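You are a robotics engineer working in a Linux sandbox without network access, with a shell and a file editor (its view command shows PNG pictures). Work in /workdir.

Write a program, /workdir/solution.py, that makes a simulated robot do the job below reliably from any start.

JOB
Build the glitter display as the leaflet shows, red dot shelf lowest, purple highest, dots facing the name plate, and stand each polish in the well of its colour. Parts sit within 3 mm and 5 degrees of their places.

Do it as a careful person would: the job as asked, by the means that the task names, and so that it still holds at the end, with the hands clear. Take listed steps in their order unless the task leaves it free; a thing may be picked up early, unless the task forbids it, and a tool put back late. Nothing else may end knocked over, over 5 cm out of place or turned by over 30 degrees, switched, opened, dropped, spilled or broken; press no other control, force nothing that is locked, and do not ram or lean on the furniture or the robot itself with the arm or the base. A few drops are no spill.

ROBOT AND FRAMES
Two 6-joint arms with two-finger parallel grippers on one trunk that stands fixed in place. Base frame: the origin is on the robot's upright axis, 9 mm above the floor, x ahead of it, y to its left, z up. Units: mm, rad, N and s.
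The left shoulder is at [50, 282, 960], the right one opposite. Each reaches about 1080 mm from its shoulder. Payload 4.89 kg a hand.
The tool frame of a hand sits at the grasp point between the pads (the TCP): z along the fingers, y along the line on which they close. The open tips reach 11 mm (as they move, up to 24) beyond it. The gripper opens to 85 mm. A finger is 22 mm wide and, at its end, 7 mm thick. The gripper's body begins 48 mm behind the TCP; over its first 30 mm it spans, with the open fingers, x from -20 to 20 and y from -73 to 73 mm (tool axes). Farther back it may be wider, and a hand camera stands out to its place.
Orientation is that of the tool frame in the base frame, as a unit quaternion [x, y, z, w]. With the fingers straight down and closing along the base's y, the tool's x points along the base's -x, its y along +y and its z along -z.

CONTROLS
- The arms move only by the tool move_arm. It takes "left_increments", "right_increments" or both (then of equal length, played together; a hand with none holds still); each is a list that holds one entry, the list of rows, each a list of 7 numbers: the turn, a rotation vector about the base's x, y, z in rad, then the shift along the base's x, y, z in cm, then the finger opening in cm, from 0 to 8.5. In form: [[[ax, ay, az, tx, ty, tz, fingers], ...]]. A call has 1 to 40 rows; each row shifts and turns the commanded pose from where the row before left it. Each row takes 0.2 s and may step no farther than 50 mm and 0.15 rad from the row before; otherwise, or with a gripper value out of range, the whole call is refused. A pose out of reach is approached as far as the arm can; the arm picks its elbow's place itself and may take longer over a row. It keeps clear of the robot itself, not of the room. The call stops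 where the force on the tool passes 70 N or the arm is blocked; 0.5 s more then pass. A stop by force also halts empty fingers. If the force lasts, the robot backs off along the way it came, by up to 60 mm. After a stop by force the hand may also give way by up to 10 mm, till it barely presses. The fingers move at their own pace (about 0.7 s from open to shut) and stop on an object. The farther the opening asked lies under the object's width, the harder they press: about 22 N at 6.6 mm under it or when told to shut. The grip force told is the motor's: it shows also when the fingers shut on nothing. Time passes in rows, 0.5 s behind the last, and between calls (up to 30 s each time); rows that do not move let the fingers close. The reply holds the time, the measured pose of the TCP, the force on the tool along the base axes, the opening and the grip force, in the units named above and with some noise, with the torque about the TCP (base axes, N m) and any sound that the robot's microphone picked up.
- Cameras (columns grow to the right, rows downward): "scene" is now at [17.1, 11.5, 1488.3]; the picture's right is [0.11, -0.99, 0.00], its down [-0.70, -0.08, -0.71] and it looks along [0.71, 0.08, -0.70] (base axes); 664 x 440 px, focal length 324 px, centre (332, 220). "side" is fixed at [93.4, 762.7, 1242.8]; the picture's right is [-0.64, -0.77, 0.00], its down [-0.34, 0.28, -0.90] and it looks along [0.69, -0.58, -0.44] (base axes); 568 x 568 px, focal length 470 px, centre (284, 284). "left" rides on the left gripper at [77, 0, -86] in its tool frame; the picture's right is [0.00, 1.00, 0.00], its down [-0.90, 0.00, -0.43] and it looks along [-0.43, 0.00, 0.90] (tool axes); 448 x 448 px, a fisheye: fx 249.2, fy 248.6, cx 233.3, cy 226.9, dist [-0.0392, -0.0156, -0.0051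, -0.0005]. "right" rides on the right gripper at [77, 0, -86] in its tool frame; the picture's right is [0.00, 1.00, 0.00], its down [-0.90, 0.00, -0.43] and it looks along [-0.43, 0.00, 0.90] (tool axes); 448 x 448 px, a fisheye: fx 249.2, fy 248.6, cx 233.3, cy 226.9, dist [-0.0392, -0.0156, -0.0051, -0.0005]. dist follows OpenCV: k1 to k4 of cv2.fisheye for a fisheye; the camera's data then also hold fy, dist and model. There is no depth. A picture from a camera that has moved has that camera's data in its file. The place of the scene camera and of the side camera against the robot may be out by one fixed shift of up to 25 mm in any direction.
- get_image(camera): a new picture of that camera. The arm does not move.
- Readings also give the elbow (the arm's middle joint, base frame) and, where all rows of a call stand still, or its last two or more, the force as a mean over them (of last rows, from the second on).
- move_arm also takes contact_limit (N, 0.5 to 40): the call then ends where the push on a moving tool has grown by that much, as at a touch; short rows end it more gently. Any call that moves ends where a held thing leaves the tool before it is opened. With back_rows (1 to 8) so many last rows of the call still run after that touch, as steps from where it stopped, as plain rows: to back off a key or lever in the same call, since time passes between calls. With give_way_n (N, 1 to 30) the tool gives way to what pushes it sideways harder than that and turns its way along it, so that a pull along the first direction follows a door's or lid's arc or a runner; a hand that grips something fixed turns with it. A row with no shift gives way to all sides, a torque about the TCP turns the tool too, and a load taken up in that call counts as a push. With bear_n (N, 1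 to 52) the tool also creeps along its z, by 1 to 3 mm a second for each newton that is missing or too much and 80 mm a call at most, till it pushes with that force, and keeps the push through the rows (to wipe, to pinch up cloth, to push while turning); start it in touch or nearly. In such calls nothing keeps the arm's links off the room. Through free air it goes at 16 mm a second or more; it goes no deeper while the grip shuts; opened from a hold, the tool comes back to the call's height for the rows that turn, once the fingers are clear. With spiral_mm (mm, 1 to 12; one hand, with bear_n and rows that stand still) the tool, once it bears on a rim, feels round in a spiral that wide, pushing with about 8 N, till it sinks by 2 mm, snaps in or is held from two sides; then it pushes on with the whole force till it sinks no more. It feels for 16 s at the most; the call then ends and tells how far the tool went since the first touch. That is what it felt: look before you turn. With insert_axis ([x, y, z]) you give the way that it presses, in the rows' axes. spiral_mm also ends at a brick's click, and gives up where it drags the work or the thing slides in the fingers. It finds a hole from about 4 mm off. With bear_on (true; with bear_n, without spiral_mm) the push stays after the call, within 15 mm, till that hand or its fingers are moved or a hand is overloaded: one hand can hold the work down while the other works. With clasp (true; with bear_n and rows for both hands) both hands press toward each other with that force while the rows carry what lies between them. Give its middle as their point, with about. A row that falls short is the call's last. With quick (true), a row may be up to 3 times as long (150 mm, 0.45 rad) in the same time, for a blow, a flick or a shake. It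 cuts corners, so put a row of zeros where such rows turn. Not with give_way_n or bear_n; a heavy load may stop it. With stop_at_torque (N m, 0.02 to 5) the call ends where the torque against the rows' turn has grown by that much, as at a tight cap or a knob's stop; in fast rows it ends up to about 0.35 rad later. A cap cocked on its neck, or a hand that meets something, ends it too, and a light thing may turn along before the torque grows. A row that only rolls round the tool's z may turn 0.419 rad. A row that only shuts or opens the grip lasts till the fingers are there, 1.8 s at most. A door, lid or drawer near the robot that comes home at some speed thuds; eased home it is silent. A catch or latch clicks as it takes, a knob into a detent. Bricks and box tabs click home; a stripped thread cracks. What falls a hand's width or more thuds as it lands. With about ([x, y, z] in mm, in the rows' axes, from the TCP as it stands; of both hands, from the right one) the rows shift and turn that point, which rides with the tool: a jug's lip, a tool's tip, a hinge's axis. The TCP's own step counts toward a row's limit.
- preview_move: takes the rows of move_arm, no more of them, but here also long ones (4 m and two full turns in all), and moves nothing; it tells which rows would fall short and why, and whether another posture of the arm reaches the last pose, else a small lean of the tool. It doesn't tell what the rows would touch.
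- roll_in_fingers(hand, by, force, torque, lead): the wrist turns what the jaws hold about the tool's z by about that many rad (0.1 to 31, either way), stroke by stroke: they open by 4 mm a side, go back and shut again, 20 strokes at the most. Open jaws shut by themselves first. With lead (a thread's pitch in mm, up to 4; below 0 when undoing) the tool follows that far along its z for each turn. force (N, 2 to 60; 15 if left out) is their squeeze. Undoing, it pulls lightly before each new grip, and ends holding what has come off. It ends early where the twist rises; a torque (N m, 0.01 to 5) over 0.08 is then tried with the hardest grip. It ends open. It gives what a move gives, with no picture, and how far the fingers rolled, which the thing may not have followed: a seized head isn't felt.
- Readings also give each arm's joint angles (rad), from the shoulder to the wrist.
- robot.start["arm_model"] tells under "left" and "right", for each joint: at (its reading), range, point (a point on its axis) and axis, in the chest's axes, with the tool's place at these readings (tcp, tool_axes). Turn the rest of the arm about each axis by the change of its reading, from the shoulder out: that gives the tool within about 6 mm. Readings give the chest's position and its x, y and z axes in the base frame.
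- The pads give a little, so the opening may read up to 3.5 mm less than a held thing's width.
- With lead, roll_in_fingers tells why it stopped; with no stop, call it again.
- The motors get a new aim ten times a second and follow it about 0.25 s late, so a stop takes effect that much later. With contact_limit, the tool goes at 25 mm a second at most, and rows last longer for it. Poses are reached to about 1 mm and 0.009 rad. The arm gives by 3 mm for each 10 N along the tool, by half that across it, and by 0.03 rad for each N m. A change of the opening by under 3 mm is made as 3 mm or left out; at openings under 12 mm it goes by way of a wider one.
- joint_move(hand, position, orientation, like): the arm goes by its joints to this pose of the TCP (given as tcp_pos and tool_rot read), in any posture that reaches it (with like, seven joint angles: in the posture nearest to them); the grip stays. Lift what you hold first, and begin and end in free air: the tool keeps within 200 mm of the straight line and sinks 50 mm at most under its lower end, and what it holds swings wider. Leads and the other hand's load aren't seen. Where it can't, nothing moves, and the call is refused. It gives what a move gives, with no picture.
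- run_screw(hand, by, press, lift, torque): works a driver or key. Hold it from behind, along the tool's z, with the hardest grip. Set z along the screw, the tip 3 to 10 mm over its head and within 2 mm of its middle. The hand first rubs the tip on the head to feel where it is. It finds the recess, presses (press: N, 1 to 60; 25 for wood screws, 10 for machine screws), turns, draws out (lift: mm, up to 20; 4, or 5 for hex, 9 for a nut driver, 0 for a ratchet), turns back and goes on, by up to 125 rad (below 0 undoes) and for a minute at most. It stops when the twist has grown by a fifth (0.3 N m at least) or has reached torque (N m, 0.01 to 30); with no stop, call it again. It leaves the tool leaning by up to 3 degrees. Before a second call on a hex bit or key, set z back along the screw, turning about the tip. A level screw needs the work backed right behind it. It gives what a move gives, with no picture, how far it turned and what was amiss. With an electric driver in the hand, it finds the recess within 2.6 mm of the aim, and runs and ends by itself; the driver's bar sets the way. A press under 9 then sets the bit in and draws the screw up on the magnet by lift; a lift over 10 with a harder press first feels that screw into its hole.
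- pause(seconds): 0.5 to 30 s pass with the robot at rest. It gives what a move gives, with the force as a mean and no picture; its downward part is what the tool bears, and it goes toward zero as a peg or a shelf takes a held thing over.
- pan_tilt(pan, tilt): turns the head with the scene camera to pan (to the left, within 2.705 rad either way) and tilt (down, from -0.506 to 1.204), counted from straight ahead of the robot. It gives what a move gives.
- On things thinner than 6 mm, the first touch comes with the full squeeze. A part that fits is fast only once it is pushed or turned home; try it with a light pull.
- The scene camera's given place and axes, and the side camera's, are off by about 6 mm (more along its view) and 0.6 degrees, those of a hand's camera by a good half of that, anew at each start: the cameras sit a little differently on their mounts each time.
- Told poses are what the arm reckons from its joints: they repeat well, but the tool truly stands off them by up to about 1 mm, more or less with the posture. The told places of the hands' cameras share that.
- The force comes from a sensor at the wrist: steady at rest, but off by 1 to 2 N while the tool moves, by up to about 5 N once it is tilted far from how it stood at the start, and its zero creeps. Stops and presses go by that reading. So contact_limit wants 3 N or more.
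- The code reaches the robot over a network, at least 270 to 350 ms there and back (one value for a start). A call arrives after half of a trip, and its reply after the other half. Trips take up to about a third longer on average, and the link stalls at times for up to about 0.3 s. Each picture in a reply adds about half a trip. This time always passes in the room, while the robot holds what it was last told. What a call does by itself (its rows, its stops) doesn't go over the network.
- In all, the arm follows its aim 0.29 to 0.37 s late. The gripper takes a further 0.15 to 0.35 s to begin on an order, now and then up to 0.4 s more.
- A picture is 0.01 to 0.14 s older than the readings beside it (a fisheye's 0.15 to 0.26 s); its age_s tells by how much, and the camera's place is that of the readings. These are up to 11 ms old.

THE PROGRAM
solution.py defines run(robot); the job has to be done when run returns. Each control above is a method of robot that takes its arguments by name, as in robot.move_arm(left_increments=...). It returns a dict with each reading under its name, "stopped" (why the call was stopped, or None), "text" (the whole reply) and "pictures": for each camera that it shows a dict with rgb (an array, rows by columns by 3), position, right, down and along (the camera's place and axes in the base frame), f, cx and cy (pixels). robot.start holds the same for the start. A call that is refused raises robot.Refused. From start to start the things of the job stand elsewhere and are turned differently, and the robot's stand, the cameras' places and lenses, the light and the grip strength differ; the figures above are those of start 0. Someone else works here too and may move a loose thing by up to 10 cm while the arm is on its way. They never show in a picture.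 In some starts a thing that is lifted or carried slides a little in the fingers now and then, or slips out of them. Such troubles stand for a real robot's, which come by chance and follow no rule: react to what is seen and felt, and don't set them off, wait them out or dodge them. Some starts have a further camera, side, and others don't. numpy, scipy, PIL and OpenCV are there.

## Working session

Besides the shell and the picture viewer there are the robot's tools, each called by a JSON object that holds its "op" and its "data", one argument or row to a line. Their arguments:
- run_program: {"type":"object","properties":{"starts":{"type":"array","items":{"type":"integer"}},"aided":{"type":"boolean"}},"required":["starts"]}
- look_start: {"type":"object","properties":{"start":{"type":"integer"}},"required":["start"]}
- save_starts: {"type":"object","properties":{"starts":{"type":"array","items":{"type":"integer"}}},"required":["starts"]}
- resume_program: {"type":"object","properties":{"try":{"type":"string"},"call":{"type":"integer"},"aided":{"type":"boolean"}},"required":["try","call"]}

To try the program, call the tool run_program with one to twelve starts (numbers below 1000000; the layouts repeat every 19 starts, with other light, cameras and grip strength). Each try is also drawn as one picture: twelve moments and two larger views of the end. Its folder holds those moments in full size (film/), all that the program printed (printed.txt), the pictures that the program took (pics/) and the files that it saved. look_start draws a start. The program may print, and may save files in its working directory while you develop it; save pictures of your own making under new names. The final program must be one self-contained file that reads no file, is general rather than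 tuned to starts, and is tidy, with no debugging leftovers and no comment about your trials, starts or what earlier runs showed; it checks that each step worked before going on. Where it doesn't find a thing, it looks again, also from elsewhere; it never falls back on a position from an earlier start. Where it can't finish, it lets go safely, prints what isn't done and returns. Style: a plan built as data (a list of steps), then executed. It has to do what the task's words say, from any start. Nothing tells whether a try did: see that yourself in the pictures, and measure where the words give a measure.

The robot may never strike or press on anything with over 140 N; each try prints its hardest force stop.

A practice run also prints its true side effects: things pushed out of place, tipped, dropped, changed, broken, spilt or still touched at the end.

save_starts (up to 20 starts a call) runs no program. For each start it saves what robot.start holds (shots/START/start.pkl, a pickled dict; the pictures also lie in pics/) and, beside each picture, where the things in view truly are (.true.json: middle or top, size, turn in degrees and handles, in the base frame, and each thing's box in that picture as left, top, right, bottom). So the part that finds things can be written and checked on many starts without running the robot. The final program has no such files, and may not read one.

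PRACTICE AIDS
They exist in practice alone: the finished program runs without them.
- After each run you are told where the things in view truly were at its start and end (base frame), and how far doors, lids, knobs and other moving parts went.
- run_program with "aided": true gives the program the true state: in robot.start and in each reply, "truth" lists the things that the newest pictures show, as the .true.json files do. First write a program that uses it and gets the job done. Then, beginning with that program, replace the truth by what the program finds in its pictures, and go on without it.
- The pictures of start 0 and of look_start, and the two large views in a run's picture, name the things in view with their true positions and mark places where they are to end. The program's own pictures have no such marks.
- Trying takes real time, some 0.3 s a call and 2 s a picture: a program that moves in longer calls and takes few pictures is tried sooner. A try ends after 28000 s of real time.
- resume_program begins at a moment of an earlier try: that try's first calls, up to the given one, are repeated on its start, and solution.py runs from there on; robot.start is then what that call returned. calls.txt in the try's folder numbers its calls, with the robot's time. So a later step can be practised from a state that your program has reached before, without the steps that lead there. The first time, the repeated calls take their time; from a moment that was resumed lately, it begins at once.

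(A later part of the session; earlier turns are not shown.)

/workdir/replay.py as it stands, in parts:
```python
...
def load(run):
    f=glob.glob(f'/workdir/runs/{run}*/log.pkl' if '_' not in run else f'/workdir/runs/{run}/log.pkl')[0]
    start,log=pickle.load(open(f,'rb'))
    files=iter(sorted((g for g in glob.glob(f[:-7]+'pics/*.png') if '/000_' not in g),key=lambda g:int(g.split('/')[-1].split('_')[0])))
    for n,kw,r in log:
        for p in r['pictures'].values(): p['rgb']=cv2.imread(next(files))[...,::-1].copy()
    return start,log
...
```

{"op": "run_program", "data": {
  "starts": [0,2,3,4,5,6,7,9,11,12,15,16],
  "aided": true
}}

```text
start 0: the program ran to its end; ended at 495 s after 184 calls; force stops 0; side effects: none; picture: runs/008_start0/film.png
truly, at the start (base frame, mm): display plinth middle [855.0, 115.0, 742.0], turned -90.0 degrees; stepped cheek middle [926.0, -88.0, 777.0], turned -97.0 degrees; stepped cheek middle [918.0, -143.0, 777.0], turned -86.0 degrees; name plate middle [673.0, 200.0, 746.0], turned 124.0 degrees; ruby red glitter nail polish middle [1018.0, -206.0, 758.0], turned 0.0 degrees; frost silver glitter nail polish middle [820.0, -200.0, 758.0], turned 138.0 degrees; deep navy glitter nail polish middle [816.0, -323.0, 758.0], turned -52.0 degrees; red dot shelf middle [921.0, 379.0, 739.0], turned -178.0 degrees; old gold glitter nail polish middle [753.0, -325.0, 758.0], turned -86.0 degrees; fern green glitter nail polish middle [773.0, -83.0, 758.0], turned 140.0 degrees; rose pink glitter nail polish middle [1041.0, 29.0, 758.0], turned -2.0 degrees; coal black glitter nail polish middle [648.0, -376.0, 758.0], turned -31.0 degrees; gold dot shelf middle [844.0, 298.0, 739.0], turned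 -1.0 degrees; grape purple glitter nail polish middle [1066.0, -288.0, 758.0], turned -56.0 degrees; blaze orange glitter nail polish middle [939.0, -270.0, 758.0], turned 73.0 degrees; lagoon teal glitter nail polish middle [665.0, -244.0, 758.0], turned -19.0 degrees
truly, at the end (base frame, mm): display plinth middle [855.0, 115.0, 742.0], turned -90.0 degrees; stepped cheek middle [870.0, 229.0, 791.0], turned -90.0 degrees; stepped cheek middle [869.0, 1.0, 791.0], turned -90.0 degrees; name plate middle [673.0, 200.0, 746.0], turned 124.0 degrees; ruby red glitter nail polish middle [1018.0, -206.0, 758.0], turned 0.0 degrees; frost silver glitter nail polish middle [820.0, -200.0, 758.0], turned 138.0 degrees; deep navy glitter nail polish middle [816.0, -323.0, 758.0], turned -52.0 degrees; red dot shelf middle [819.0, 115.0, 775.0], turned -90.0 degrees; old gold glitter nail polish middle [753.0, -325.0, 758.0], turned -86.0 degrees; fern green glitter nail polish middle [773.0, -83.0, 758.0], turned 140.0 degrees; rose pink glitter nail polish middle [679.0, 403.0, 758.0], turned -137.0 degrees; coal black glitter nail polish middle [872.0, 50.0, 827.0], turned -8.0 degrees; gold dot shelf middle [870.0, 115.0, 803.0], turned -90.0 degrees; grape purple glitter nail polish middle [919.0, 167.0, 856.0], turned -41.0 degrees; blaze orange glitter nail polish middle [919.0, 114.0, 856.0], turned 102.0 degrees; lagoon teal glitter nail polish middle [919.0, 60.0, 856.0], turned 11.0 degrees

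start 2: the program ran to its end; ended at 713 s after 283 calls; force stops 0; side effects: none; picture: runs/008_start2/film.png
truly, at the start (base frame, mm): display plinth middle [833.0, 8.0, 755.0], turned -95.0 degrees; stepped cheek middle [857.0, -172.0, 790.0], turned -99.0 degrees; stepped cheek middle [835.0, -218.0, 790.0], turned -88.0 degrees; name plate middle [658.0, 5.0, 759.0], turned 48.0 degrees; ruby red glitter nail polish middle [830.0, -463.0, 771.0], turned -177.0 degrees; frost silver glitter nail polish middle [901.0, -299.0, 771.0], turned -120.0 degrees; deep navy glitter nail polish middle [994.0, -227.0, 771.0], turned -72.0 degrees; red dot shelf middle [843.0, 291.0, 752.0], turned -5.0 degrees; old gold glitter nail polish middle [980.0, -150.0, 771.0], turned -57.0 degrees; fern green glitter nail polish middle [700.0, -306.0, 771.0], turned -6.0 degrees; rose pink glitter nail polish middle [957.0, -410.0, 771.0], turned -56.0 degrees; coal black glitter nail polish middle [641.0, -272.0, 771.0], turned -13.0 degrees; gold dot shelf middle [764.0, 220.0, 752.0], turned 173.0 degrees; grape purple glitter nail polish middle [752.0, -348.0, 771.0], turned -166.0 degrees; blaze orange glitter nail polish middle [698.0, -251.0, 771.0], turned -175.0 degrees; lagoon teal glitter nail polish middle [663.0, -162.0, 771.0], turned 129.0 degrees
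truly, at the end (base frame, mm): display plinth middle [833.0, 8.0, 755.0], turned -95.0 degrees; stepped cheek middle [837.0, -107.0, 804.0], turned -95.0 degrees; stepped cheek middle [858.0, 120.0, 804.0], turned -95.0 degrees; name plate middle [752.0, 15.0, 773.0], turned 85.0 degrees; ruby red glitter nail polish middle [803.0, 65.0, 813.0], turned -135.0 degrees; frost silver glitter nail polish middle [797.0, 12.0, 813.0], turned -110.0 degrees; deep navy glitter nail polish middle [793.0, -43.0, 813.0], turned -46.0 degrees; red dot shelf middle [799.0, 11.0, 788.0], turned -95.0 degrees; old gold glitter nail polish middle [853.0, 86.0, 841.0], turned -48.0 degrees; fern green glitter nail polish middle [848.0, 33.0, 841.0], turned 19.0 degrees; rose pink glitter nail polish middle [843.0, -20.0, 841.0], turned -32.0 degrees; coal black glitter nail polish middle [839.0, -73.0, 841.0], turned -2.0 degrees; gold dot shelf middle [847.0, 7.0, 816.0], turned -95.0 degrees; grape purple glitter nail polish middle [901.0, 56.0, 869.0], turned -141.0 degrees; blaze orange glitter nail polish middle [897.0, 3.0, 869.0], turned -150.0 degrees; lagoon teal glitter nail polish middle [892.0, -51.0, 869.0], turned 124.0 degrees

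start 3: the program ran to its end; ended at 676 s after 275 calls; force stops 0; side effects: none; picture: runs/008_start3/film.png
truly, at the start (base frame, mm): display plinth middle [900.0, 114.0, 754.0], turned -95.0 degrees; stepped cheek middle [885.0, -74.0, 788.0], turned -96.0 degrees; stepped cheek middle [887.0, -111.0, 788.0], turned -94.0 degrees; name plate middle [1031.0, -42.0, 758.0], turned 90.0 degrees; ruby red glitter nail polish middle [694.0, -350.0, 770.0], turned -51.0 degrees; frost silver glitter nail polish middle [750.0, -255.0, 770.0], turned 105.0 degrees; deep navy glitter nail polish middle [861.0, -343.0, 770.0], turned -29.0 degrees; red dot shelf middle [928.0, 407.0, 751.0], turned 1.0 degrees; old gold glitter nail polish middle [815.0, -200.0, 770.0], turned -60.0 degrees; fern green glitter nail polish middle [752.0, -120.0, 770.0], turned 75.0 degrees; rose pink glitter nail polish middle [898.0, -164.0, 770.0], turned -174.0 degrees; coal black glitter nail polish middle [686.0, -287.0, 770.0], turned 88.0 degrees; gold dot shelf middle [924.0, 323.0, 751.0], turned -2.0 degrees; grape purple glitter nail polish middle [674.0, -55.0, 770.0], turned 73.0 degrees; blaze orange glitter nail polish middle [916.0, -235.0, 770.0], turned -178.0 degrees; lagoon teal glitter nail polish middle [1017.0, -168.0, 770.0], turned 113.0 degrees
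truly, at the end (base frame, mm): display plinth middle [858.0, 114.0, 754.0], turned -95.0 degrees; stepped cheek middle [884.0, 226.0, 802.0], turned -96.0 degrees; stepped cheek middle [862.0, -1.0, 802.0], turned -96.0 degrees; name plate middle [777.0, 122.0, 772.0], turned 85.0 degrees; ruby red glitter nail polish middle [827.0, 170.0, 812.0], turned -12.0 degrees; frost silver glitter nail polish middle [822.0, 118.0, 812.0], turned 130.0 degrees; deep navy glitter nail polish middle [817.0, 64.0, 812.0], turned -4.0 degrees; red dot shelf middle [823.0, 117.0, 787.0], turned -95.0 degrees; old gold glitter nail polish middle [882.0, 193.0, 840.0], turned -36.0 degrees; fern green glitter nail polish middle [875.0, 140.0, 840.0], turned 100.0 degrees; rose pink glitter nail polish middle [870.0, 87.0, 840.0], turned -164.0 degrees; coal black glitter nail polish middle [866.0, 33.0, 840.0], turned 113.0 degrees; gold dot shelf middle [872.0, 113.0, 815.0], turned -96.0 degrees; grape purple glitter nail polish middle [928.0, 160.0, 868.0], turned 97.0 degrees; blaze orange glitter nail polish middle [922.0, 108.0, 868.0], turned -154.0 degrees; lagoon teal glitter nail polish middle [917.0, 55.0, 868.0], turned 138.0 degrees

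start 4: the program ran to its end; ended at 970 s after 364 calls; force stops 0; side effects: none; picture: runs/008_start4/film.png
truly, at the start (base frame, mm): display plinth middle [881.0, 50.0, 744.0], turned 171.0 degrees; stepped cheek middle [900.0, -123.0, 779.0], turned -117.0 degrees; stepped cheek middle [913.0, -194.0, 779.0], turned -100.0 degrees; name plate middle [701.0, 75.0, 748.0], turned -95.0 degrees; ruby red glitter nail polish middle [676.0, -110.0, 760.0], turned -27.0 degrees; frost silver glitter nail polish middle [788.0, -257.0, 760.0], turned -60.0 degrees; deep navy glitter nail polish middle [679.0, -356.0, 760.0], turned -61.0 degrees; red dot shelf middle [874.0, 322.0, 741.0], turned -6.0 degrees; old gold glitter nail polish middle [922.0, -453.0, 760.0], turned 34.0 degrees; fern green glitter nail polish middle [733.0, -122.0, 760.0], turned 174.0 degrees; rose pink glitter nail polish middle [646.0, -235.0, 760.0], turned -160.0 degrees; coal black glitter nail polish middle [725.0, -201.0, 760.0], turned 2.0 degrees; gold dot shelf middle [941.0, 221.0, 741.0], turned 4.0 degrees; grape purple glitter nail polish middle [854.0, -305.0, 760.0], turned -47.0 degrees; blaze orange glitter nail polish middle [917.0, -326.0, 760.0], turned -47.0 degrees; lagoon teal glitter nail polish middle [1036.0, -400.0, 760.0], turned -104.0 degrees
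truly, at the end (base frame, mm): display plinth middle [881.0, 50.0, 744.0], turned 171.0 degrees; stepped cheek middle [766.0, 53.0, 793.0], turned 171.0 degrees; stepped cheek middle [992.0, 19.0, 793.0], turned 171.0 degrees; name plate middle [721.0, 93.0, 739.0], turned -100.0 degrees; ruby red glitter nail polish middle [939.0, 77.0, 802.0], turned -51.0 degrees; frost silver glitter nail polish middle [887.0, 84.0, 802.0], turned -83.0 degrees; deep navy glitter nail polish middle [833.0, 95.0, 802.0], turned -159.0 degrees; red dot shelf middle [887.0, 85.0, 777.0], turned 171.0 degrees; old gold glitter nail polish middle [959.0, 25.0, 830.0], turned 101.0 degrees; fern green glitter nail polish middle [905.0, 33.0, 830.0], turned 8.0 degrees; rose pink glitter nail polish middle [851.0, 41.0, 830.0], turned 176.0 degrees; coal black glitter nail polish middle [800.0, 48.0, 830.0], turned -6.0 degrees; gold dot shelf middle [879.0, 35.0, 805.0], turned 172.0 degrees; grape purple glitter nail polish middle [925.0, -21.0, 858.0], turned -26.0 degrees; blaze orange glitter nail polish middle [871.0, -14.0, 858.0], turned -25.0 degrees; lagoon teal glitter nail polish middle [819.0, -6.0, 858.0], turned -82.0 degrees

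start 5: the program ran to its end; ended at 992 s after 370 calls; force stops 0; side effects: none; picture: runs/008_start5/film.png
truly, at the start (base frame, mm): display plinth middle [906.0, 175.0, 752.0], turned -176.0 degrees; stepped cheek middle [837.0, -48.0, 787.0], turned -94.0 degrees; stepped cheek middle [896.0, -100.0, 787.0], turned -90.0 degrees; name plate middle [814.0, -264.0, 756.0], turned 72.0 degrees; ruby red glitter nail polish middle [634.0, -130.0, 768.0], turned 154.0 degrees; frost silver glitter nail polish middle [1021.0, -139.0, 768.0], turned -91.0 degrees; deep navy glitter nail polish middle [754.0, -236.0, 768.0], turned -148.0 degrees; red dot shelf middle [887.0, 421.0, 749.0], turned -4.0 degrees; old gold glitter nail polish middle [871.0, -257.0, 768.0], turned 158.0 degrees; fern green glitter nail polish middle [898.0, -178.0, 768.0], turned -171.0 degrees; rose pink glitter nail polish middle [834.0, 2.0, 768.0], turned 66.0 degrees; coal black glitter nail polish middle [653.0, -36.0, 768.0], turned 70.0 degrees; gold dot shelf middle [879.0, 344.0, 749.0], turned -1.0 degrees; grape purple glitter nail polish middle [814.0, -375.0, 768.0], turned -110.0 degrees; blaze orange glitter nail polish middle [697.0, 159.0, 768.0], turned -124.0 degrees; lagoon teal glitter nail polish middle [922.0, -340.0, 768.0], turned -7.0 degrees
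truly, at the end (base frame, mm): display plinth middle [906.0, 175.0, 752.0], turned -176.0 degrees; stepped cheek middle [1021.0, 168.0, 801.0], turned -176.0 degrees; stepped cheek middle [794.0, 152.0, 801.0], turned -176.0 degrees; name plate middle [901.0, 256.0, 770.0], turned 4.0 degrees; ruby red glitter nail polish middle [956.0, 214.0, 810.0], turned 143.0 degrees; frost silver glitter nail polish middle [904.0, 208.0, 810.0], turned -117.0 degrees; deep navy glitter nail polish middle [849.0, 204.0, 810.0], turned -144.0 degrees; red dot shelf middle [903.0, 210.0, 785.0], turned -176.0 degrees; old gold glitter nail polish middle [986.0, 167.0, 838.0], turned 123.0 degrees; fern green glitter nail polish middle [933.0, 163.0, 838.0], turned 147.0 degrees; rose pink glitter nail polish middle [880.0, 159.0, 838.0], turned 25.0 degrees; coal black glitter nail polish middle [826.0, 154.0, 838.0], turned 89.0 degrees; gold dot shelf middle [907.0, 161.0, 813.0], turned -176.0 degrees; grape purple glitter nail polish middle [964.0, 112.0, 866.0], turned 148.0 degrees; blaze orange glitter nail polish middle [909.0, 110.0, 866.0], turned -120.0 degrees; lagoon teal glitter nail polish middle [855.0, 106.0, 866.0], turned 27.0 degrees

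start 6: the program ran to its end; ended at 806 s after 312 calls; force stops 0; side effects: none; picture: runs/008_start6/film.png
truly, at the start (base frame, mm): display plinth middle [836.0, 39.0, 745.0], turned -92.0 degrees; stepped cheek middle [903.0, -133.0, 779.0], turned -97.0 degrees; stepped cheek middle [860.0, -234.0, 779.0], turned -79.0 degrees; name plate middle [625.0, 89.0, 749.0], turned -119.0 degrees; ruby red glitter nail polish middle [685.0, -286.0, 761.0], turned 145.0 degrees; frost silver glitter nail polish middle [619.0, -406.0, 761.0], turned -23.0 degrees; deep navy glitter nail polish middle [689.0, -110.0, 761.0], turned -37.0 degrees; red dot shelf middle [892.0, 508.0, 742.0], turned -178.0 degrees; old gold glitter nail polish middle [932.0, -336.0, 761.0], turned -15.0 degrees; fern green glitter nail polish middle [1019.0, -156.0, 761.0], turned -7.0 degrees; rose pink glitter nail polish middle [637.0, -173.0, 761.0], turned 88.0 degrees; coal black glitter nail polish middle [913.0, -430.0, 761.0], turned -91.0 degrees; gold dot shelf middle [799.0, 243.0, 742.0], turned 175.0 degrees; grape purple glitter nail polish middle [751.0, -224.0, 761.0], turned -84.0 degrees; blaze orange glitter nail polish middle [1048.0, -352.0, 761.0], turned -96.0 degrees; lagoon teal glitter nail polish middle [791.0, -318.0, 761.0], turned -75.0 degrees
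truly, at the end (base frame, mm): display plinth middle [836.0, 39.0, 745.0], turned -92.0 degrees; stepped cheek middle [847.0, -75.0, 793.0], turned -92.0 degrees; stepped cheek middle [855.0, 153.0, 793.0], turned -92.0 degrees; name plate middle [753.0, 42.0, 763.0], turned -92.0 degrees; ruby red glitter nail polish middle [802.0, 94.0, 803.0], turned 174.0 degrees; frost silver glitter nail polish middle [802.0, 41.0, 803.0], turned 21.0 degrees; deep navy glitter nail polish middle [797.0, -12.0, 803.0], turned -23.0 degrees; red dot shelf middle [801.0, 41.0, 778.0], turned -92.0 degrees; old gold glitter nail polish middle [852.0, 120.0, 831.0], turned 13.0 degrees; fern green glitter nail polish middle [850.0, 66.0, 831.0], turned 7.0 degrees; rose pink glitter nail polish middle [850.0, 12.0, 831.0], turned 101.0 degrees; coal black glitter nail polish middle [848.0, -40.0, 831.0], turned -63.0 degrees; gold dot shelf middle [851.0, 39.0, 806.0], turned -92.0 degrees; grape purple glitter nail polish middle [903.0, 91.0, 859.0], turned -70.0 degrees; blaze orange glitter nail polish middle [901.0, 39.0, 859.0], turned -68.0 degrees; lagoon teal glitter nail polish middle [901.0, -16.0, 859.0], turned -62.0 degrees

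start 7: the program ran to its end; ended at 868 s after 356 calls; force stops 0; side effects: none; picture: runs/008_start7/film.png
truly, at the start (base frame, mm): display plinth middle [802.0, 205.0, 742.0], turned -82.0 degrees; stepped cheek middle [889.0, 22.0, 776.0], turned -78.0 degrees; stepped cheek middle [850.0, -82.0, 776.0], turned -75.0 degrees; name plate middle [627.0, 148.0, 746.0], turned 84.0 degrees; ruby red glitter nail polish middle [923.0, -180.0, 757.0], turned -12.0 degrees; frost silver glitter nail polish middle [741.0, -135.0, 757.0], turned -94.0 degrees; deep navy glitter nail polish middle [721.0, -250.0, 757.0], turned -51.0 degrees; red dot shelf middle [710.0, 481.0, 739.0], turned 10.0 degrees; old gold glitter nail polish middle [1043.0, -116.0, 757.0], turned 33.0 degrees; fern green glitter nail polish middle [925.0, -298.0, 757.0], turned 83.0 degrees; rose pink glitter nail polish middle [1007.0, -31.0, 757.0], turned -76.0 degrees; coal black glitter nail polish middle [733.0, -70.0, 757.0], turned -177.0 degrees; gold dot shelf middle [837.0, 420.0, 739.0], turned -175.0 degrees; grape purple glitter nail polish middle [756.0, 6.0, 757.0], turned 41.0 degrees; blaze orange glitter nail polish middle [674.0, -138.0, 757.0], turned 156.0 degrees; lagoon teal glitter nail polish middle [812.0, -238.0, 757.0], turned -32.0 degrees
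truly, at the end (base frame, mm): display plinth middle [802.0, 205.0, 742.0], turned -82.0 degrees; stepped cheek middle [832.0, 94.0, 790.0], turned -82.0 degrees; stepped cheek middle [801.0, 320.0, 790.0], turned -82.0 degrees; name plate middle [720.0, 194.0, 760.0], turned 98.0 degrees; ruby red glitter nail polish middle [760.0, 254.0, 799.0], turned 26.0 degrees; frost silver glitter nail polish middle [767.0, 200.0, 799.0], turned -71.0 degrees; deep navy glitter nail polish middle [775.0, 147.0, 799.0], turned -30.0 degrees; red dot shelf middle [767.0, 201.0, 775.0], turned -82.0 degrees; old gold glitter nail polish middle [805.0, 287.0, 827.0], turned 56.0 degrees; fern green glitter nail polish middle [811.0, 234.0, 827.0], turned 121.0 degrees; rose pink glitter nail polish middle [820.0, 182.0, 827.0], turned -53.0 degrees; coal black glitter nail polish middle [733.0, -70.0, 757.0], turned -177.0 degrees; gold dot shelf middle [816.0, 207.0, 803.0], turned -82.0 degrees; grape purple glitter nail polish middle [857.0, 267.0, 855.0], turned 49.0 degrees; blaze orange glitter nail polish middle [865.0, 215.0, 855.0], turned 178.0 degrees; lagoon teal glitter nail polish middle [872.0, 161.0, 855.0], turned 5.0 degrees

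start 9: the program ran to its end; ended at 738 s after 294 calls; force stops 0; side effects: none; picture: runs/008_start9/film.png
truly, at the start (base frame, mm): display plinth middle [812.0, 211.0, 759.0], turned -85.0 degrees; stepped cheek middle [875.0, 42.0, 793.0], turned -79.0 degrees; stepped cheek middle [855.0, -25.0, 793.0], turned -79.0 degrees; name plate middle [659.0, 130.0, 763.0], turned 123.0 degrees; ruby red glitter nail polish middle [994.0, -243.0, 774.0], turned 151.0 degrees; frost silver glitter nail polish middle [587.0, 142.0, 774.0], turned -85.0 degrees; deep navy glitter nail polish middle [890.0, -121.0, 774.0], turned 175.0 degrees; red dot shelf middle [772.0, 491.0, 756.0], turned 5.0 degrees; old gold glitter nail polish middle [819.0, -119.0, 774.0], turned 42.0 degrees; fern green glitter nail polish middle [647.0, -130.0, 774.0], turned 70.0 degrees; rose pink glitter nail polish middle [750.0, -246.0, 774.0], turned -58.0 degrees; coal black glitter nail polish middle [713.0, 14.0, 774.0], turned 69.0 degrees; gold dot shelf middle [809.0, 417.0, 756.0], turned -172.0 degrees; grape purple glitter nail polish middle [858.0, -212.0, 774.0], turned -30.0 degrees; blaze orange glitter nail polish middle [978.0, 149.0, 774.0], turned 163.0 degrees; lagoon teal glitter nail polish middle [639.0, -33.0, 774.0], turned -26.0 degrees
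truly, at the end (base frame, mm): display plinth middle [812.0, 211.0, 759.0], turned -85.0 degrees; stepped cheek middle [838.0, 99.0, 807.0], turned -85.0 degrees; stepped cheek middle [817.0, 326.0, 807.0], turned -85.0 degrees; name plate middle [730.0, 203.0, 777.0], turned 95.0 degrees; ruby red glitter nail polish middle [774.0, 262.0, 816.0], turned -174.0 degrees; frost silver glitter nail polish middle [778.0, 209.0, 816.0], turned -81.0 degrees; deep navy glitter nail polish middle [782.0, 154.0, 816.0], turned -164.0 degrees; red dot shelf middle [777.0, 208.0, 792.0], turned -85.0 degrees; old gold glitter nail polish middle [820.0, 293.0, 844.0], turned 77.0 degrees; fern green glitter nail polish middle [824.0, 238.0, 844.0], turned 90.0 degrees; rose pink glitter nail polish middle [830.0, 187.0, 844.0], turned -22.0 degrees; coal black glitter nail polish middle [834.0, 132.0, 844.0], turned 74.0 degrees; gold dot shelf middle [828.0, 213.0, 820.0], turned -85.0 degrees; grape purple glitter nail polish middle [871.0, 270.0, 872.0], turned 6.0 degrees; blaze orange glitter nail polish middle [878.0, 216.0, 872.0], turned 93.0 degrees; lagoon teal glitter nail polish middle [883.0, 164.0, 872.0], turned -6.0 degrees

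start 11: the program ran to its end; ended at 928 s after 366 calls; force stops 0; side effects: none; picture: runs/008_start11/film.png
truly, at the start (base frame, mm): display plinth middle [934.0, 143.0, 754.0], turned -14.0 degrees; stepped cheek middle [974.0, -58.0, 788.0], turned -111.0 degrees; stepped cheek middle [854.0, -106.0, 788.0], turned -96.0 degrees; name plate middle [705.0, 19.0, 758.0], turned 52.0 degrees; ruby red glitter nail polish middle [677.0, -165.0, 770.0], turned 58.0 degrees; frost silver glitter nail polish middle [795.0, -162.0, 770.0], turned -32.0 degrees; deep navy glitter nail polish middle [708.0, -237.0, 770.0], turned 122.0 degrees; red dot shelf middle [929.0, 367.0, 751.0], turned -8.0 degrees; old gold glitter nail polish middle [927.0, -197.0, 770.0], turned 58.0 degrees; fern green glitter nail polish middle [825.0, -34.0, 770.0], turned 127.0 degrees; rose pink glitter nail polish middle [855.0, -190.0, 770.0], turned -82.0 degrees; coal black glitter nail polish middle [796.0, -271.0, 770.0], turned -152.0 degrees; gold dot shelf middle [736.0, 218.0, 751.0], turned 80.0 degrees; grape purple glitter nail polish middle [788.0, -381.0, 770.0], turned 117.0 degrees; blaze orange glitter nail polish middle [950.0, -267.0, 770.0], turned -109.0 degrees; lagoon teal glitter nail polish middle [1058.0, -293.0, 770.0], turned 80.0 degrees
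truly, at the end (base frame, mm): display plinth middle [934.0, 143.0, 754.0], turned -14.0 degrees; stepped cheek middle [827.0, 184.0, 802.0], turned -14.0 degrees; stepped cheek middle [1049.0, 131.0, 802.0], turned -14.0 degrees; name plate middle [915.0, 63.0, 772.0], turned -14.0 degrees; ruby red glitter nail polish middle [872.0, 120.0, 812.0], turned 135.0 degrees; frost silver glitter nail polish middle [927.0, 109.0, 812.0], turned 28.0 degrees; deep navy glitter nail polish middle [976.0, 95.0, 812.0], turned 168.0 degrees; red dot shelf middle [925.0, 108.0, 787.0], turned -14.0 degrees; old gold glitter nail polish middle [861.0, 176.0, 840.0], turned 89.0 degrees; fern green glitter nail polish middle [911.0, 163.0, 840.0], turned 173.0 degrees; rose pink glitter nail polish middle [963.0, 151.0, 840.0], turned -21.0 degrees; coal black glitter nail polish middle [1015.0, 138.0, 840.0], turned -106.0 degrees; gold dot shelf middle [938.0, 157.0, 815.0], turned -14.0 degrees; grape purple glitter nail polish middle [897.0, 217.0, 868.0], turned 44.0 degrees; blaze orange glitter nail polish middle [950.0, 205.0, 868.0], turned -63.0 degrees; lagoon teal glitter nail polish middle [1003.0, 193.0, 868.0], turned 111.0 degrees

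start 12: the program ran to its end; ended at 833 s after 355 calls; force stops 0; side effects: gr plate is still touched; picture: runs/008_start12/film.png
truly, at the start (base frame, mm): display plinth middle [858.0, -23.0, 755.0], turned -4.0 degrees; stepped cheek middle [906.0, -194.0, 790.0], turned -82.0 degrees; stepped cheek middle [849.0, -296.0, 790.0], turned -114.0 degrees; name plate middle [653.0, -129.0, 759.0], turned -95.0 degrees; ruby red glitter nail polish middle [862.0, -404.0, 771.0], turned 173.0 degrees; frost silver glitter nail polish middle [696.0, -328.0, 771.0], turned -50.0 degrees; deep navy glitter nail polish middle [1027.0, -298.0, 771.0], turned -100.0 degrees; red dot shelf middle [834.0, 256.0, 752.0], turned -4.0 degrees; old gold glitter nail polish middle [762.0, -502.0, 771.0], turned 108.0 degrees; fern green glitter nail polish middle [666.0, 74.0, 771.0], turned 77.0 degrees; rose pink glitter nail polish middle [705.0, -435.0, 771.0], turned -128.0 degrees; coal black glitter nail polish middle [761.0, -192.0, 771.0], turned 171.0 degrees; gold dot shelf middle [793.0, 157.0, 752.0], turned -15.0 degrees; grape purple glitter nail polish middle [894.0, -517.0, 771.0], turned -138.0 degrees; blaze orange glitter nail polish middle [800.0, -417.0, 771.0], turned 5.0 degrees; lagoon teal glitter nail polish middle [981.0, -423.0, 771.0], turned -156.0 degrees
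truly, at the end (base frame, mm): display plinth middle [858.0, -23.0, 755.0], turned -4.0 degrees; stepped cheek middle [973.0, -16.0, 804.0], turned -4.0 degrees; stepped cheek middle [745.0, 0.0, 804.0], turned -4.0 degrees; name plate middle [855.0, -106.0, 818.0], turned 177.0 degrees; ruby red glitter nail polish middle [802.0, -56.0, 813.0], turned -116.0 degrees; frost silver glitter nail polish middle [856.0, -59.0, 813.0], turned 6.0 degrees; deep navy glitter nail polish middle [909.0, -63.0, 813.0], turned -59.0 degrees; red dot shelf middle [856.0, -58.0, 788.0], turned -4.0 degrees; old gold glitter nail polish middle [778.0, -3.0, 841.0], turned 149.0 degrees; fern green glitter nail polish middle [833.0, -5.0, 841.0], turned 102.0 degrees; rose pink glitter nail polish middle [887.0, -9.0, 841.0], turned -73.0 degrees; coal black glitter nail polish middle [940.0, -14.0, 841.0], turned -163.0 degrees; gold dot shelf middle [859.0, -8.0, 816.0], turned -4.0 degrees; grape purple glitter nail polish middle [810.0, 46.0, 869.0], turned -97.0 degrees; blaze orange glitter nail polish middle [861.0, 42.0, 869.0], turned 45.0 degrees; lagoon teal glitter nail polish middle [915.0, 37.0, 869.0], turned -115.0 degrees

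start 15: the program ran to its end; ended at 1097 s after 466 calls; force stops 0; side effects: none; picture: runs/008_start15/film.png
truly, at the start (base frame, mm): display plinth middle [871.0, 168.0, 746.0], turned -161.0 degrees; stepped cheek middle [870.0, -8.0, 781.0], turned -76.0 degrees; stepped cheek middle [868.0, -79.0, 781.0], turned -93.0 degrees; name plate middle [642.0, 200.0, 750.0], turned 56.0 degrees; ruby red glitter nail polish middle [661.0, 102.0, 762.0], turned 45.0 degrees; frost silver glitter nail polish middle [671.0, -127.0, 762.0], turned -83.0 degrees; deep navy glitter nail polish middle [754.0, -343.0, 762.0], turned -116.0 degrees; red dot shelf middle [780.0, 466.0, 743.0], turned -175.0 degrees; old gold glitter nail polish middle [873.0, -199.0, 762.0], turned 157.0 degrees; fern green glitter nail polish middle [751.0, -32.0, 762.0], turned -175.0 degrees; rose pink glitter nail polish middle [743.0, -124.0, 762.0], turned 129.0 degrees; coal black glitter nail polish middle [649.0, -193.0, 762.0], turned -152.0 degrees; gold dot shelf middle [758.0, 361.0, 743.0], turned 12.0 degrees; grape purple glitter nail polish middle [973.0, -193.0, 762.0], turned -84.0 degrees; blaze orange glitter nail polish middle [805.0, -258.0, 762.0], turned -91.0 degrees; lagoon teal glitter nail polish middle [683.0, -36.0, 762.0], turned 36.0 degrees
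truly, at the end (base frame, mm): display plinth middle [871.0, 168.0, 746.0], turned -161.0 degrees; stepped cheek middle [984.0, 190.0, 795.0], turned -161.0 degrees; stepped cheek middle [768.0, 116.0, 795.0], turned -161.0 degrees; name plate middle [865.0, 252.0, 769.0], turned 19.0 degrees; ruby red glitter nail polish middle [910.0, 216.0, 804.0], turned 20.0 degrees; frost silver glitter nail polish middle [859.0, 199.0, 804.0], turned -94.0 degrees; deep navy glitter nail polish middle [754.0, -343.0, 762.0], turned -116.0 degrees; red dot shelf middle [859.0, 200.0, 779.0], turned -161.0 degrees; old gold glitter nail polish middle [953.0, 178.0, 832.0], turned 132.0 degrees; fern green glitter nail polish middle [902.0, 162.0, 832.0], turned 174.0 degrees; rose pink glitter nail polish middle [851.0, 144.0, 832.0], turned 118.0 degrees; coal black glitter nail polish middle [801.0, 127.0, 832.0], turned -133.0 degrees; gold dot shelf middle [876.0, 153.0, 807.0], turned -161.0 degrees; grape purple glitter nail polish middle [942.0, 123.0, 860.0], turned -35.0 degrees; blaze orange glitter nail polish middle [891.0, 105.0, 860.0], turned -57.0 degrees; lagoon teal glitter nail polish middle [841.0, 88.0, 860.0], turned 55.0 degrees

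start 16: the program ran to its end; ended at 901 s after 365 calls; force stops 0; side effects: none; picture: runs/008_start16/film.png
truly, at the start (base frame, mm): display plinth middle [895.0, 1.0, 753.0], turned 154.0 degrees; stepped cheek middle [894.0, -197.0, 787.0], turned -98.0 degrees; stepped cheek middle [880.0, -235.0, 787.0], turned -96.0 degrees; name plate middle [664.0, -219.0, 757.0], turned -113.0 degrees; ruby red glitter nail polish middle [997.0, -411.0, 769.0], turned -7.0 degrees; frost silver glitter nail polish middle [914.0, -388.0, 769.0], turned -92.0 degrees; deep navy glitter nail polish middle [763.0, -374.0, 769.0], turned 160.0 degrees; red dot shelf middle [822.0, 272.0, 750.0], turned -6.0 degrees; old gold glitter nail polish middle [890.0, -488.0, 769.0], turned -107.0 degrees; fern green glitter nail polish middle [665.0, -370.0, 769.0], turned 33.0 degrees; rose pink glitter nail polish middle [809.0, -298.0, 769.0], turned -170.0 degrees; coal black glitter nail polish middle [737.0, -312.0, 769.0], turned -110.0 degrees; gold dot shelf middle [793.0, 202.0, 750.0], turned -4.0 degrees; grape purple glitter nail polish middle [747.0, -194.0, 769.0], turned -9.0 degrees; blaze orange glitter nail polish middle [667.0, -53.0, 769.0], turned 27.0 degrees; lagoon teal glitter nail polish middle [725.0, -488.0, 769.0], turned -7.0 degrees
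truly, at the end (base frame, mm): display plinth middle [895.0, 1.0, 753.0], turned 154.0 degrees; stepped cheek middle [787.0, 38.0, 801.0], turned 154.0 degrees; stepped cheek middle [991.0, -63.0, 801.0], turned 154.0 degrees; name plate middle [931.0, 74.0, 771.0], turned 153.0 degrees; ruby red glitter nail polish middle [960.0, 7.0, 811.0], turned -48.0 degrees; frost silver glitter nail polish middle [912.0, 32.0, 811.0], turned -132.0 degrees; deep navy glitter nail polish middle [863.0, 56.0, 811.0], turned 44.0 degrees; red dot shelf middle [911.0, 32.0, 786.0], turned 154.0 degrees; old gold glitter nail polish middle [963.0, -47.0, 839.0], turned -58.0 degrees; fern green glitter nail polish middle [914.0, -24.0, 839.0], turned 96.0 degrees; rose pink glitter nail polish middle [866.0, 0.0, 839.0], turned -121.0 degrees; coal black glitter nail polish middle [818.0, 24.0, 839.0], turned -61.0 degrees; gold dot shelf middle [889.0, -12.0, 814.0], turned 154.0 degrees; grape purple glitter nail polish middle [914.0, -80.0, 867.0], turned -6.0 degrees; blaze orange glitter nail polish middle [865.0, -56.0, 867.0], turned 31.0 degrees; lagoon teal glitter nail polish middle [817.0, -33.0, 867.0], turned 27.0 degrees
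```

```bash
cd /workdir; ls runs/008_start0; for s in 0 2 3 4 5 6 7 9 11 12 15 16; do echo "== $s"; grep -v -E "^[0-9]+ (cmp|grip|hand|insert|seated|MOVE) " runs/008_start$s/notes.txt | grep -v -E "^ |^$" | cut -c1-170 | head -30; done
```

```text
calls.txt
film
film.png
log.pkl
notes.txt
pics
printed.txt
solution.py
== 0
purple polish: the plinth is not where it was
163 refound plinth True
black polish: the right arm fell short
184 ident black polish seen 0.36 e 0.73 p 0.80 d[0.0 0.0 32.0][-14.5 -7.9 -0.3] T[12.1 -11.7 -36.7] tilt65
184 refound black polish True
black polish: no way was found to take it to its seat
Traceback (most recent call last):
SystemError
== 2
22 ident orange polish seen 1.00 e 0.66 p 0.60 d[0.0 0.0 0.0][-0.0 0.0 -0.0] T[-1.5 -0.8 -0.6]
22 ident black polish seen 0.51 e 0.51 p 0.76 d[0.0 0.0 0.0][0.0 0.0 -0.0] T[-1.5 -2.6 -0.6]
70 LOST name plate seen 0.71 e 0.39 p 0.88 d[-7.6 -8.4 -0.0][0.0 -0.0 -0.6] T[-9.4 -9.9 -0.6] y-0.8
gold dot shelf: something has been moved
78 refound name plate True
purple dot shelf: the fingers met something on their way down
purple dot shelf: the purple dot shelf is not where it was
121 refound purple dot shelf True
Not done: []
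== 3
22 ident name plate seen 1.00 e 0.54 p 0.91 d[0.0 0.0 0.0][0.0 -0.0 90.3] T[-2.3 0.9 1.9] y0.3
Not done: []
== 4
green polish: it slipped out of the fingers
219 ident green polish seen 1.00 e 0.25 p 0.19 d[0.0 0.0 0.0][0.0 -0.0 0.0] T[-16.6 -5.7 11.3] tilt93
219 ident green polish seen 1.00 e 0.92 p 0.72 d[0.0 0.0 17.0][123.2 14.6 -117.2] T[-1.4 -1.0 -0.0] tilt93
219 refound green polish True
name plate: it slipped out of the fingers
name plate: it slipped out of the fingers
317 ident name plate seen 1.00 e 0.47 p 0.75 d[0.0 0.0 0.0][-0.0 -0.0 79.7] T[-7.9 1.7 10.3] y-0.3 tilt90
317 ident name plate seen 1.00 e 0.53 p 0.69 d[0.0 0.0 10.1][5.6 2.9 80.4] T[-8.2 0.6 20.4] y0.4 tilt90
317 refound name plate False
338 ident name plate seen 1.00 e 0.49 p 0.80 d[0.0 0.0 0.0][0.0 0.0 80.3] T[-8.7 0.0 10.3] y0.3 tilt90
364 ident name plate seen 1.00 e 0.52 p 0.80 d[0.0 0.0 -6.2][-13.0 12.3 79.6] T[-7.6 3.5 3.6] y-0.1 tilt90
name plate: the name plate is not to be seen
Traceback (most recent call last):
SystemError
== 5
48 ident red polish seen 1.00 e 0.79 p 0.87 d[0.0 0.0 0.0][0.0 0.0 0.0] T[-1.0 -0.6 0.3]
gold polish: the plinth is not where it was
274 ident gold polish seen 0.76 e 0.85 p 0.88 d[0.0 0.0 69.9][2.6 -0.4 -0.0] T[-0.7 1.8 0.2]
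274 refound plinth True
Not done: []
== 6
22 ident silver polish seen 1.00 e 0.16 p 0.34 d[0.0 0.0 0.0][0.0 -0.0 0.0] T[309.8 1240.5 0.1]
22 ident name plate seen 1.00 e 0.26 p 0.71 d[0.0 0.0 0.0][0.0 0.0 166.8] T[529.8 90.6 0.1] y-74.2
48 ident silver polish seen 1.00 e 0.70 p 0.87 d[0.0 0.0 0.0][-0.0 -0.0 0.0] T[-0.5 0.7 0.1]
48 ident name plate seen 1.00 e 0.72 p 0.99 d[0.0 0.0 0.8][7.4 4.2 60.9] T[-3.2 0.2 0.7] y0.0
silver polish: the right arm fell short
name plate: something has been moved
Not done: []
== 7
22 ident name plate seen 1.00 e 0.34 p 0.60 d[0.0 0.0 0.0][0.0 -0.0 89.7] T[413.7 213.3 -0.1] y5.7
48 ident name plate seen 1.00 e 0.86 p 0.99 d[0.0 0.0 0.0][0.0 0.0 84.0] T[-0.9 0.5 -0.1] y0.0
purple polish: the fingers met something on their way down
black polish: the fingers met something on their way down
black polish: the fingers met something on their way down
black polish: the fingers met something on their way down
black polish: the fingers met something on their way down
black polish: the fingers met something on their way down
black polish: the fingers met something on their way down
black polish: the fingers met something on their way down
black polish: the fingers met something on their way down
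black polish: the fingers met something on their way down
black polish: the fingers met something on their way down
silver polish: the fingers met something on their way down
silver polish: the left arm fell short
Not done: ['black polish']
== 9
22 ident silver polish seen 1.00 e 0.18 p 0.44 d[0.0 0.0 0.0][0.0 -0.0 -0.0] T[138.1 296.1 1.9]
48 ident silver polish seen 1.00 e 0.77 p 0.70 d[0.0 0.0 0.0][0.0 0.0 -0.0] T[-0.8 -0.8 1.9]
Not done: []
== 11
gold dot shelf: it slipped out of the fingers
101 refound gold dot shelf True
224 LOST name plate seen 0.74 e 0.26 p 0.79 d[-5.5 1.0 0.0][0.0 0.0 -2.4] T[-6.0 1.3 0.9] y-2.0
green polish: something has been moved
232 refound name plate True
name plate: the left arm fell short
365 ident name plate seen 0.74 e 0.30 p 0.55 d[0.0 0.0 0.0][0.0 0.0 140.7] T[198.2 -26.4 -13.1] y-25.3
365 ident name plate seen 0.57 e 0.93 p 1.00 d[0.0 0.0 13.7][1.2 3.5 166.4] T[-1.3 -0.6 0.6] y0.4
365 refound name plate True
Not done: []
== 12
22 ident name plate seen 0.57 e 0.36 p 0.66 d[0.0 0.0 0.0][-0.0 0.0 82.9] T[-9.0 -0.6 -0.2] y-2.1
48 ident name plate seen 1.00 e 0.81 p 0.99 d[0.0 0.0 0.0][0.0 -0.0 85.2] T[0.1 -0.3 -0.2] y0.2
name plate: it would not go into its seat
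Traceback (most recent call last):
SystemError
== 15
22 ident name plate seen 1.00 e 0.27 p 0.68 d[0.0 0.0 0.0][-0.0 0.0 81.2] T[423.0 100.6 0.8] y25.2
48 ident name plate seen 1.00 e 0.62 p 0.95 d[0.0 0.0 2.0][17.2 8.7 56.0] T[-3.8 2.0 2.1] y0.4
right cheek: the fingers met something on their way down
right cheek: the fingers met something on their way down
orange polish: the fingers met something on their way down
orange polish: the fingers met something on their way down
orange polish: the fingers met something on their way down
orange polish: the fingers met something on their way down
orange polish: the fingers met something on their way down
orange polish: the fingers met something on their way down
orange polish: the fingers met something on their way down
orange polish: the fingers met something on their way down
pink polish: the fingers met something on their way down
pink polish: the fingers met something on their way down
pink polish: the fingers met something on their way down
green polish: the fingers met something on their way down
green polish: the fingers met something on their way down
gold polish: the fingers met something on their way down
gold polish: the fingers met something on their way down
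navy polish: the fingers met something on their way down
navy polish: the fingers met something on their way down
navy polish: the fingers met something on their way down
navy polish: the fingers met something on their way down
navy polish: the fingers met something on their way down
navy polish: the fingers met something on their way down
navy polish: the fingers met something on their way down
navy polish: the fingers met something on their way down
navy polish: the fingers met something on their way down
navy polish: the fingers met something on their way down
Not done: ['navy polish']
== 16
24 LOST right cheek seen 0.78 e 0.73 p 0.30 d[1.5 0.7 -0.4][0.0 0.0 0.4] T[0.6 0.1 0.1] y0.4
left cheek: something has been moved
32 refound right cheek True
name plate: the left arm fell short
333 ident name plate seen 1.00 e 0.33 p 0.72 d[0.0 0.0 0.0][-0.0 -0.0 56.3] T[199.0 -110.5 -18.1] y82.3 tilt4
333 ident name plate seen 0.72 e 0.91 p 0.95 d[0.0 0.0 18.4][7.0 -1.9 153.4] T[-0.8 -0.0 0.3] y-0.4 tilt4
333 refound name plate True
Not done: []
```

```bash
cd /workdir && cat > calls.py <<'E'
"""calls.py RUN a b : compact list of the calls a..b from log.pkl"""
import sys,pickle,numpy as np
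np.set_printoptions(suppress=True,precision=1,linewidth=200)
st,log=pickle.load(open(f'runs/{sys.argv[1]}/log.pkl','rb'))
for i in range(int(sys.argv[2]),min(len(log),int(sys.argv[3]))+1):
    n,k,r=log[i-1]
    if n!='move_arm': print(i,n,k); continue
    h='left' if 'left_increments' in k else 'right'; R=np.array(k[h+'_increments'][0])
    print(i,h[0],len(R),'d',R[:,3:6].sum(0)*10,'op',round(R[-1,6]*10,1),{a:b for a,b in k.items() if 'incr' not in a} or '','->t',r['t'],r[h+'_tcp_pos'],'F',r[h+'_ft_force'],'op',r[h+'_opening'],r['stopped'] or '', [l for l in r['text'].split('\n') if 'sound' in l or 'heard' in l] or '')
E
grep -n -B3 "black polish: the fingers met" runs/008_start7/notes.txt | head -12; grep -B4 "fell short" runs/008_start{0,6,7,11,16}/notes.txt | cut -c1-200
```

```text
91-185 seated purple polish seen 0.78 e 0.79 p 0.74 d[-1.5 -0.2 0.2][0.0 0.0 -0.0] T[-0.5 -0.1 1.5]
92-185 MOVE black polish left lean 0 roll 0.1>-0.1 at [0.0 -0.0 63.0] cost 0.0 final True goal [826.5 127.7 801.4]
93-187 cmp black polish seen 1.00 e 0.56 p 0.84 d[-0.2 0.0 0.1][0.0 0.0 -0.0] T[-1.0 0.7 1.0]
94:black polish: the fingers met something on their way down
95-191 MOVE black polish left lean 0 roll 0.1>-0.1 at [0.0 -0.0 63.0] cost 0.0 final True goal [826.5 127.7 801.4]
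96-193 cmp black polish seen 1.00 e 0.54 p 0.81 d[0.1 0.0 0.0][0.0 0.0 -0.0] T[-0.9 0.7 0.9]
97:black polish: the fingers met something on their way down
98-197 MOVE black polish left lean 0 roll 0.1>-0.1 at [0.0 -0.0 63.0] cost 0.0 final True goal [826.5 127.7 801.4]
99-199 cmp black polish seen 1.00 e 0.54 p 0.83 d[0.1 -0.1 0.1][0.0 0.0 -0.0] T[-0.8 0.6 1.0]
100:black polish: the fingers met something on their way down
101-203 MOVE black polish left lean 0 roll 0.1>-0.1 at [0.0 -0.0 63.0] cost 0.0 final True goal [826.5 127.7 801.4]
102-205 cmp black polish seen 1.00 e 0.54 p 0.81 d[-0.1 0.1 0.2][0.0 0.0 -0.0] T[-0.9 0.7 1.0]
runs/008_start0/notes.txt-163 MOVE black polish right lean 18 roll 0.1>0.1 at [0.0 0.0 63.0] cost 0.3 final True goal [868.1 34.0 802.9]
runs/008_start0/notes.txt-166 cmp black polish seen 1.00 e 0.65 p 0.83 d[2.0 -0.6 -0.4][-0.0 -0.0 0.0] T[-0.0 -0.4 1.0]
runs/008_start0/notes.txt-169 grip black polish 18.9
runs/008_start0/notes.txt-170 hand black polish seen 0.71 e 0.44 p 0.75 d[7.0 0.0 -7.8][-0.0 -7.0 -0.0] T[-4.2 -0.7 5.9] tilt3
runs/008_start0/notes.txt:black polish: the right arm fell short
--
runs/008_start6/notes.txt-244 insert navy polish -0.3 [0.0 0.0] True F[[-0.3, 0.4, 0.2]]
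runs/008_start6/notes.txt-248 cmp plinth seen 0.81 e 0.73 p 1.00 d[-0.6 0.6 -0.1][-0.0 -0.0 -0.1] T[-0.3 0.9 0.1] y0.2
runs/008_start6/notes.txt-248 seated navy polish seen 0.78 e 0.63 p 0.66 d[-1.6 0.4 -0.3][-0.0 -0.0 0.0] T[-0.2 -0.1 0.3]
runs/008_start6/notes.txt-248 MOVE silver polish right lean 6 roll 0.0>-0.1 at [0.0 0.0 63.0] cost 0.0 final True goal [800.0 41.1 776.6]
runs/008_start6/notes.txt:silver polish: the right arm fell short
--
runs/008_start7/notes.txt-298 seated navy polish seen 0.78 e 0.68 p 0.63 d[-1.1 -0.5 -0.4][-0.0 -0.0 0.0] T[-0.7 -0.8 0.9]
runs/008_start7/notes.txt-298 MOVE silver polish left lean 6 roll -0.0>0.0 at [0.0 0.0 63.0] cost 0.0 final True goal [766.2 200.7 773.4]
runs/008_start7/notes.txt-301 cmp silver polish seen 1.00 e 0.75 p 0.81 d[-0.3 -0.1 0.1][0.0 0.0 -0.0] T[-0.7 -0.0 1.0]
runs/008_start7/notes.txt-silver polish: the fingers met something on their way down
runs/008_start7/notes.txt:silver polish: the left arm fell short
--
runs/008_start11/notes.txt-346 insert name plate 5.7 [0.9 1.6] True F[[0.0, -0.1, 0.7]]
runs/008_start11/notes.txt-348 insert name plate 5.5 [-0.9 1.6] True F[[1.3, -1.2, 1.8]]
runs/008_start11/notes.txt-350 insert name plate 5.3 [-1.8 0.0] True F[[1.6, -0.6, 1.6]]
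runs/008_start11/notes.txt-352 insert name plate 12.1 [-0.9 -1.6] False F[[0.6, 0.6, 0.2]]
runs/008_start11/notes.txt:name plate: the left arm fell short
--
runs/008_start16/notes.txt-314 insert name plate 10.5 [0.9 1.6] True F[[-0.1, -0.8, 0.6]]
runs/008_start16/notes.txt-316 insert name plate 10.3 [-0.9 1.6] True F[[-0.1, 0.0, 1.0]]
runs/008_start16/notes.txt-318 insert name plate 10.2 [-1.8 0.0] True F[[0.6, -0.7, 1.2]]
runs/008_start16/notes.txt-320 insert name plate 12.6 [-0.9 -1.6] False F[[0.2, -0.1, 0.3]]
runs/008_start16/notes.txt:name plate: the left arm fell short
```

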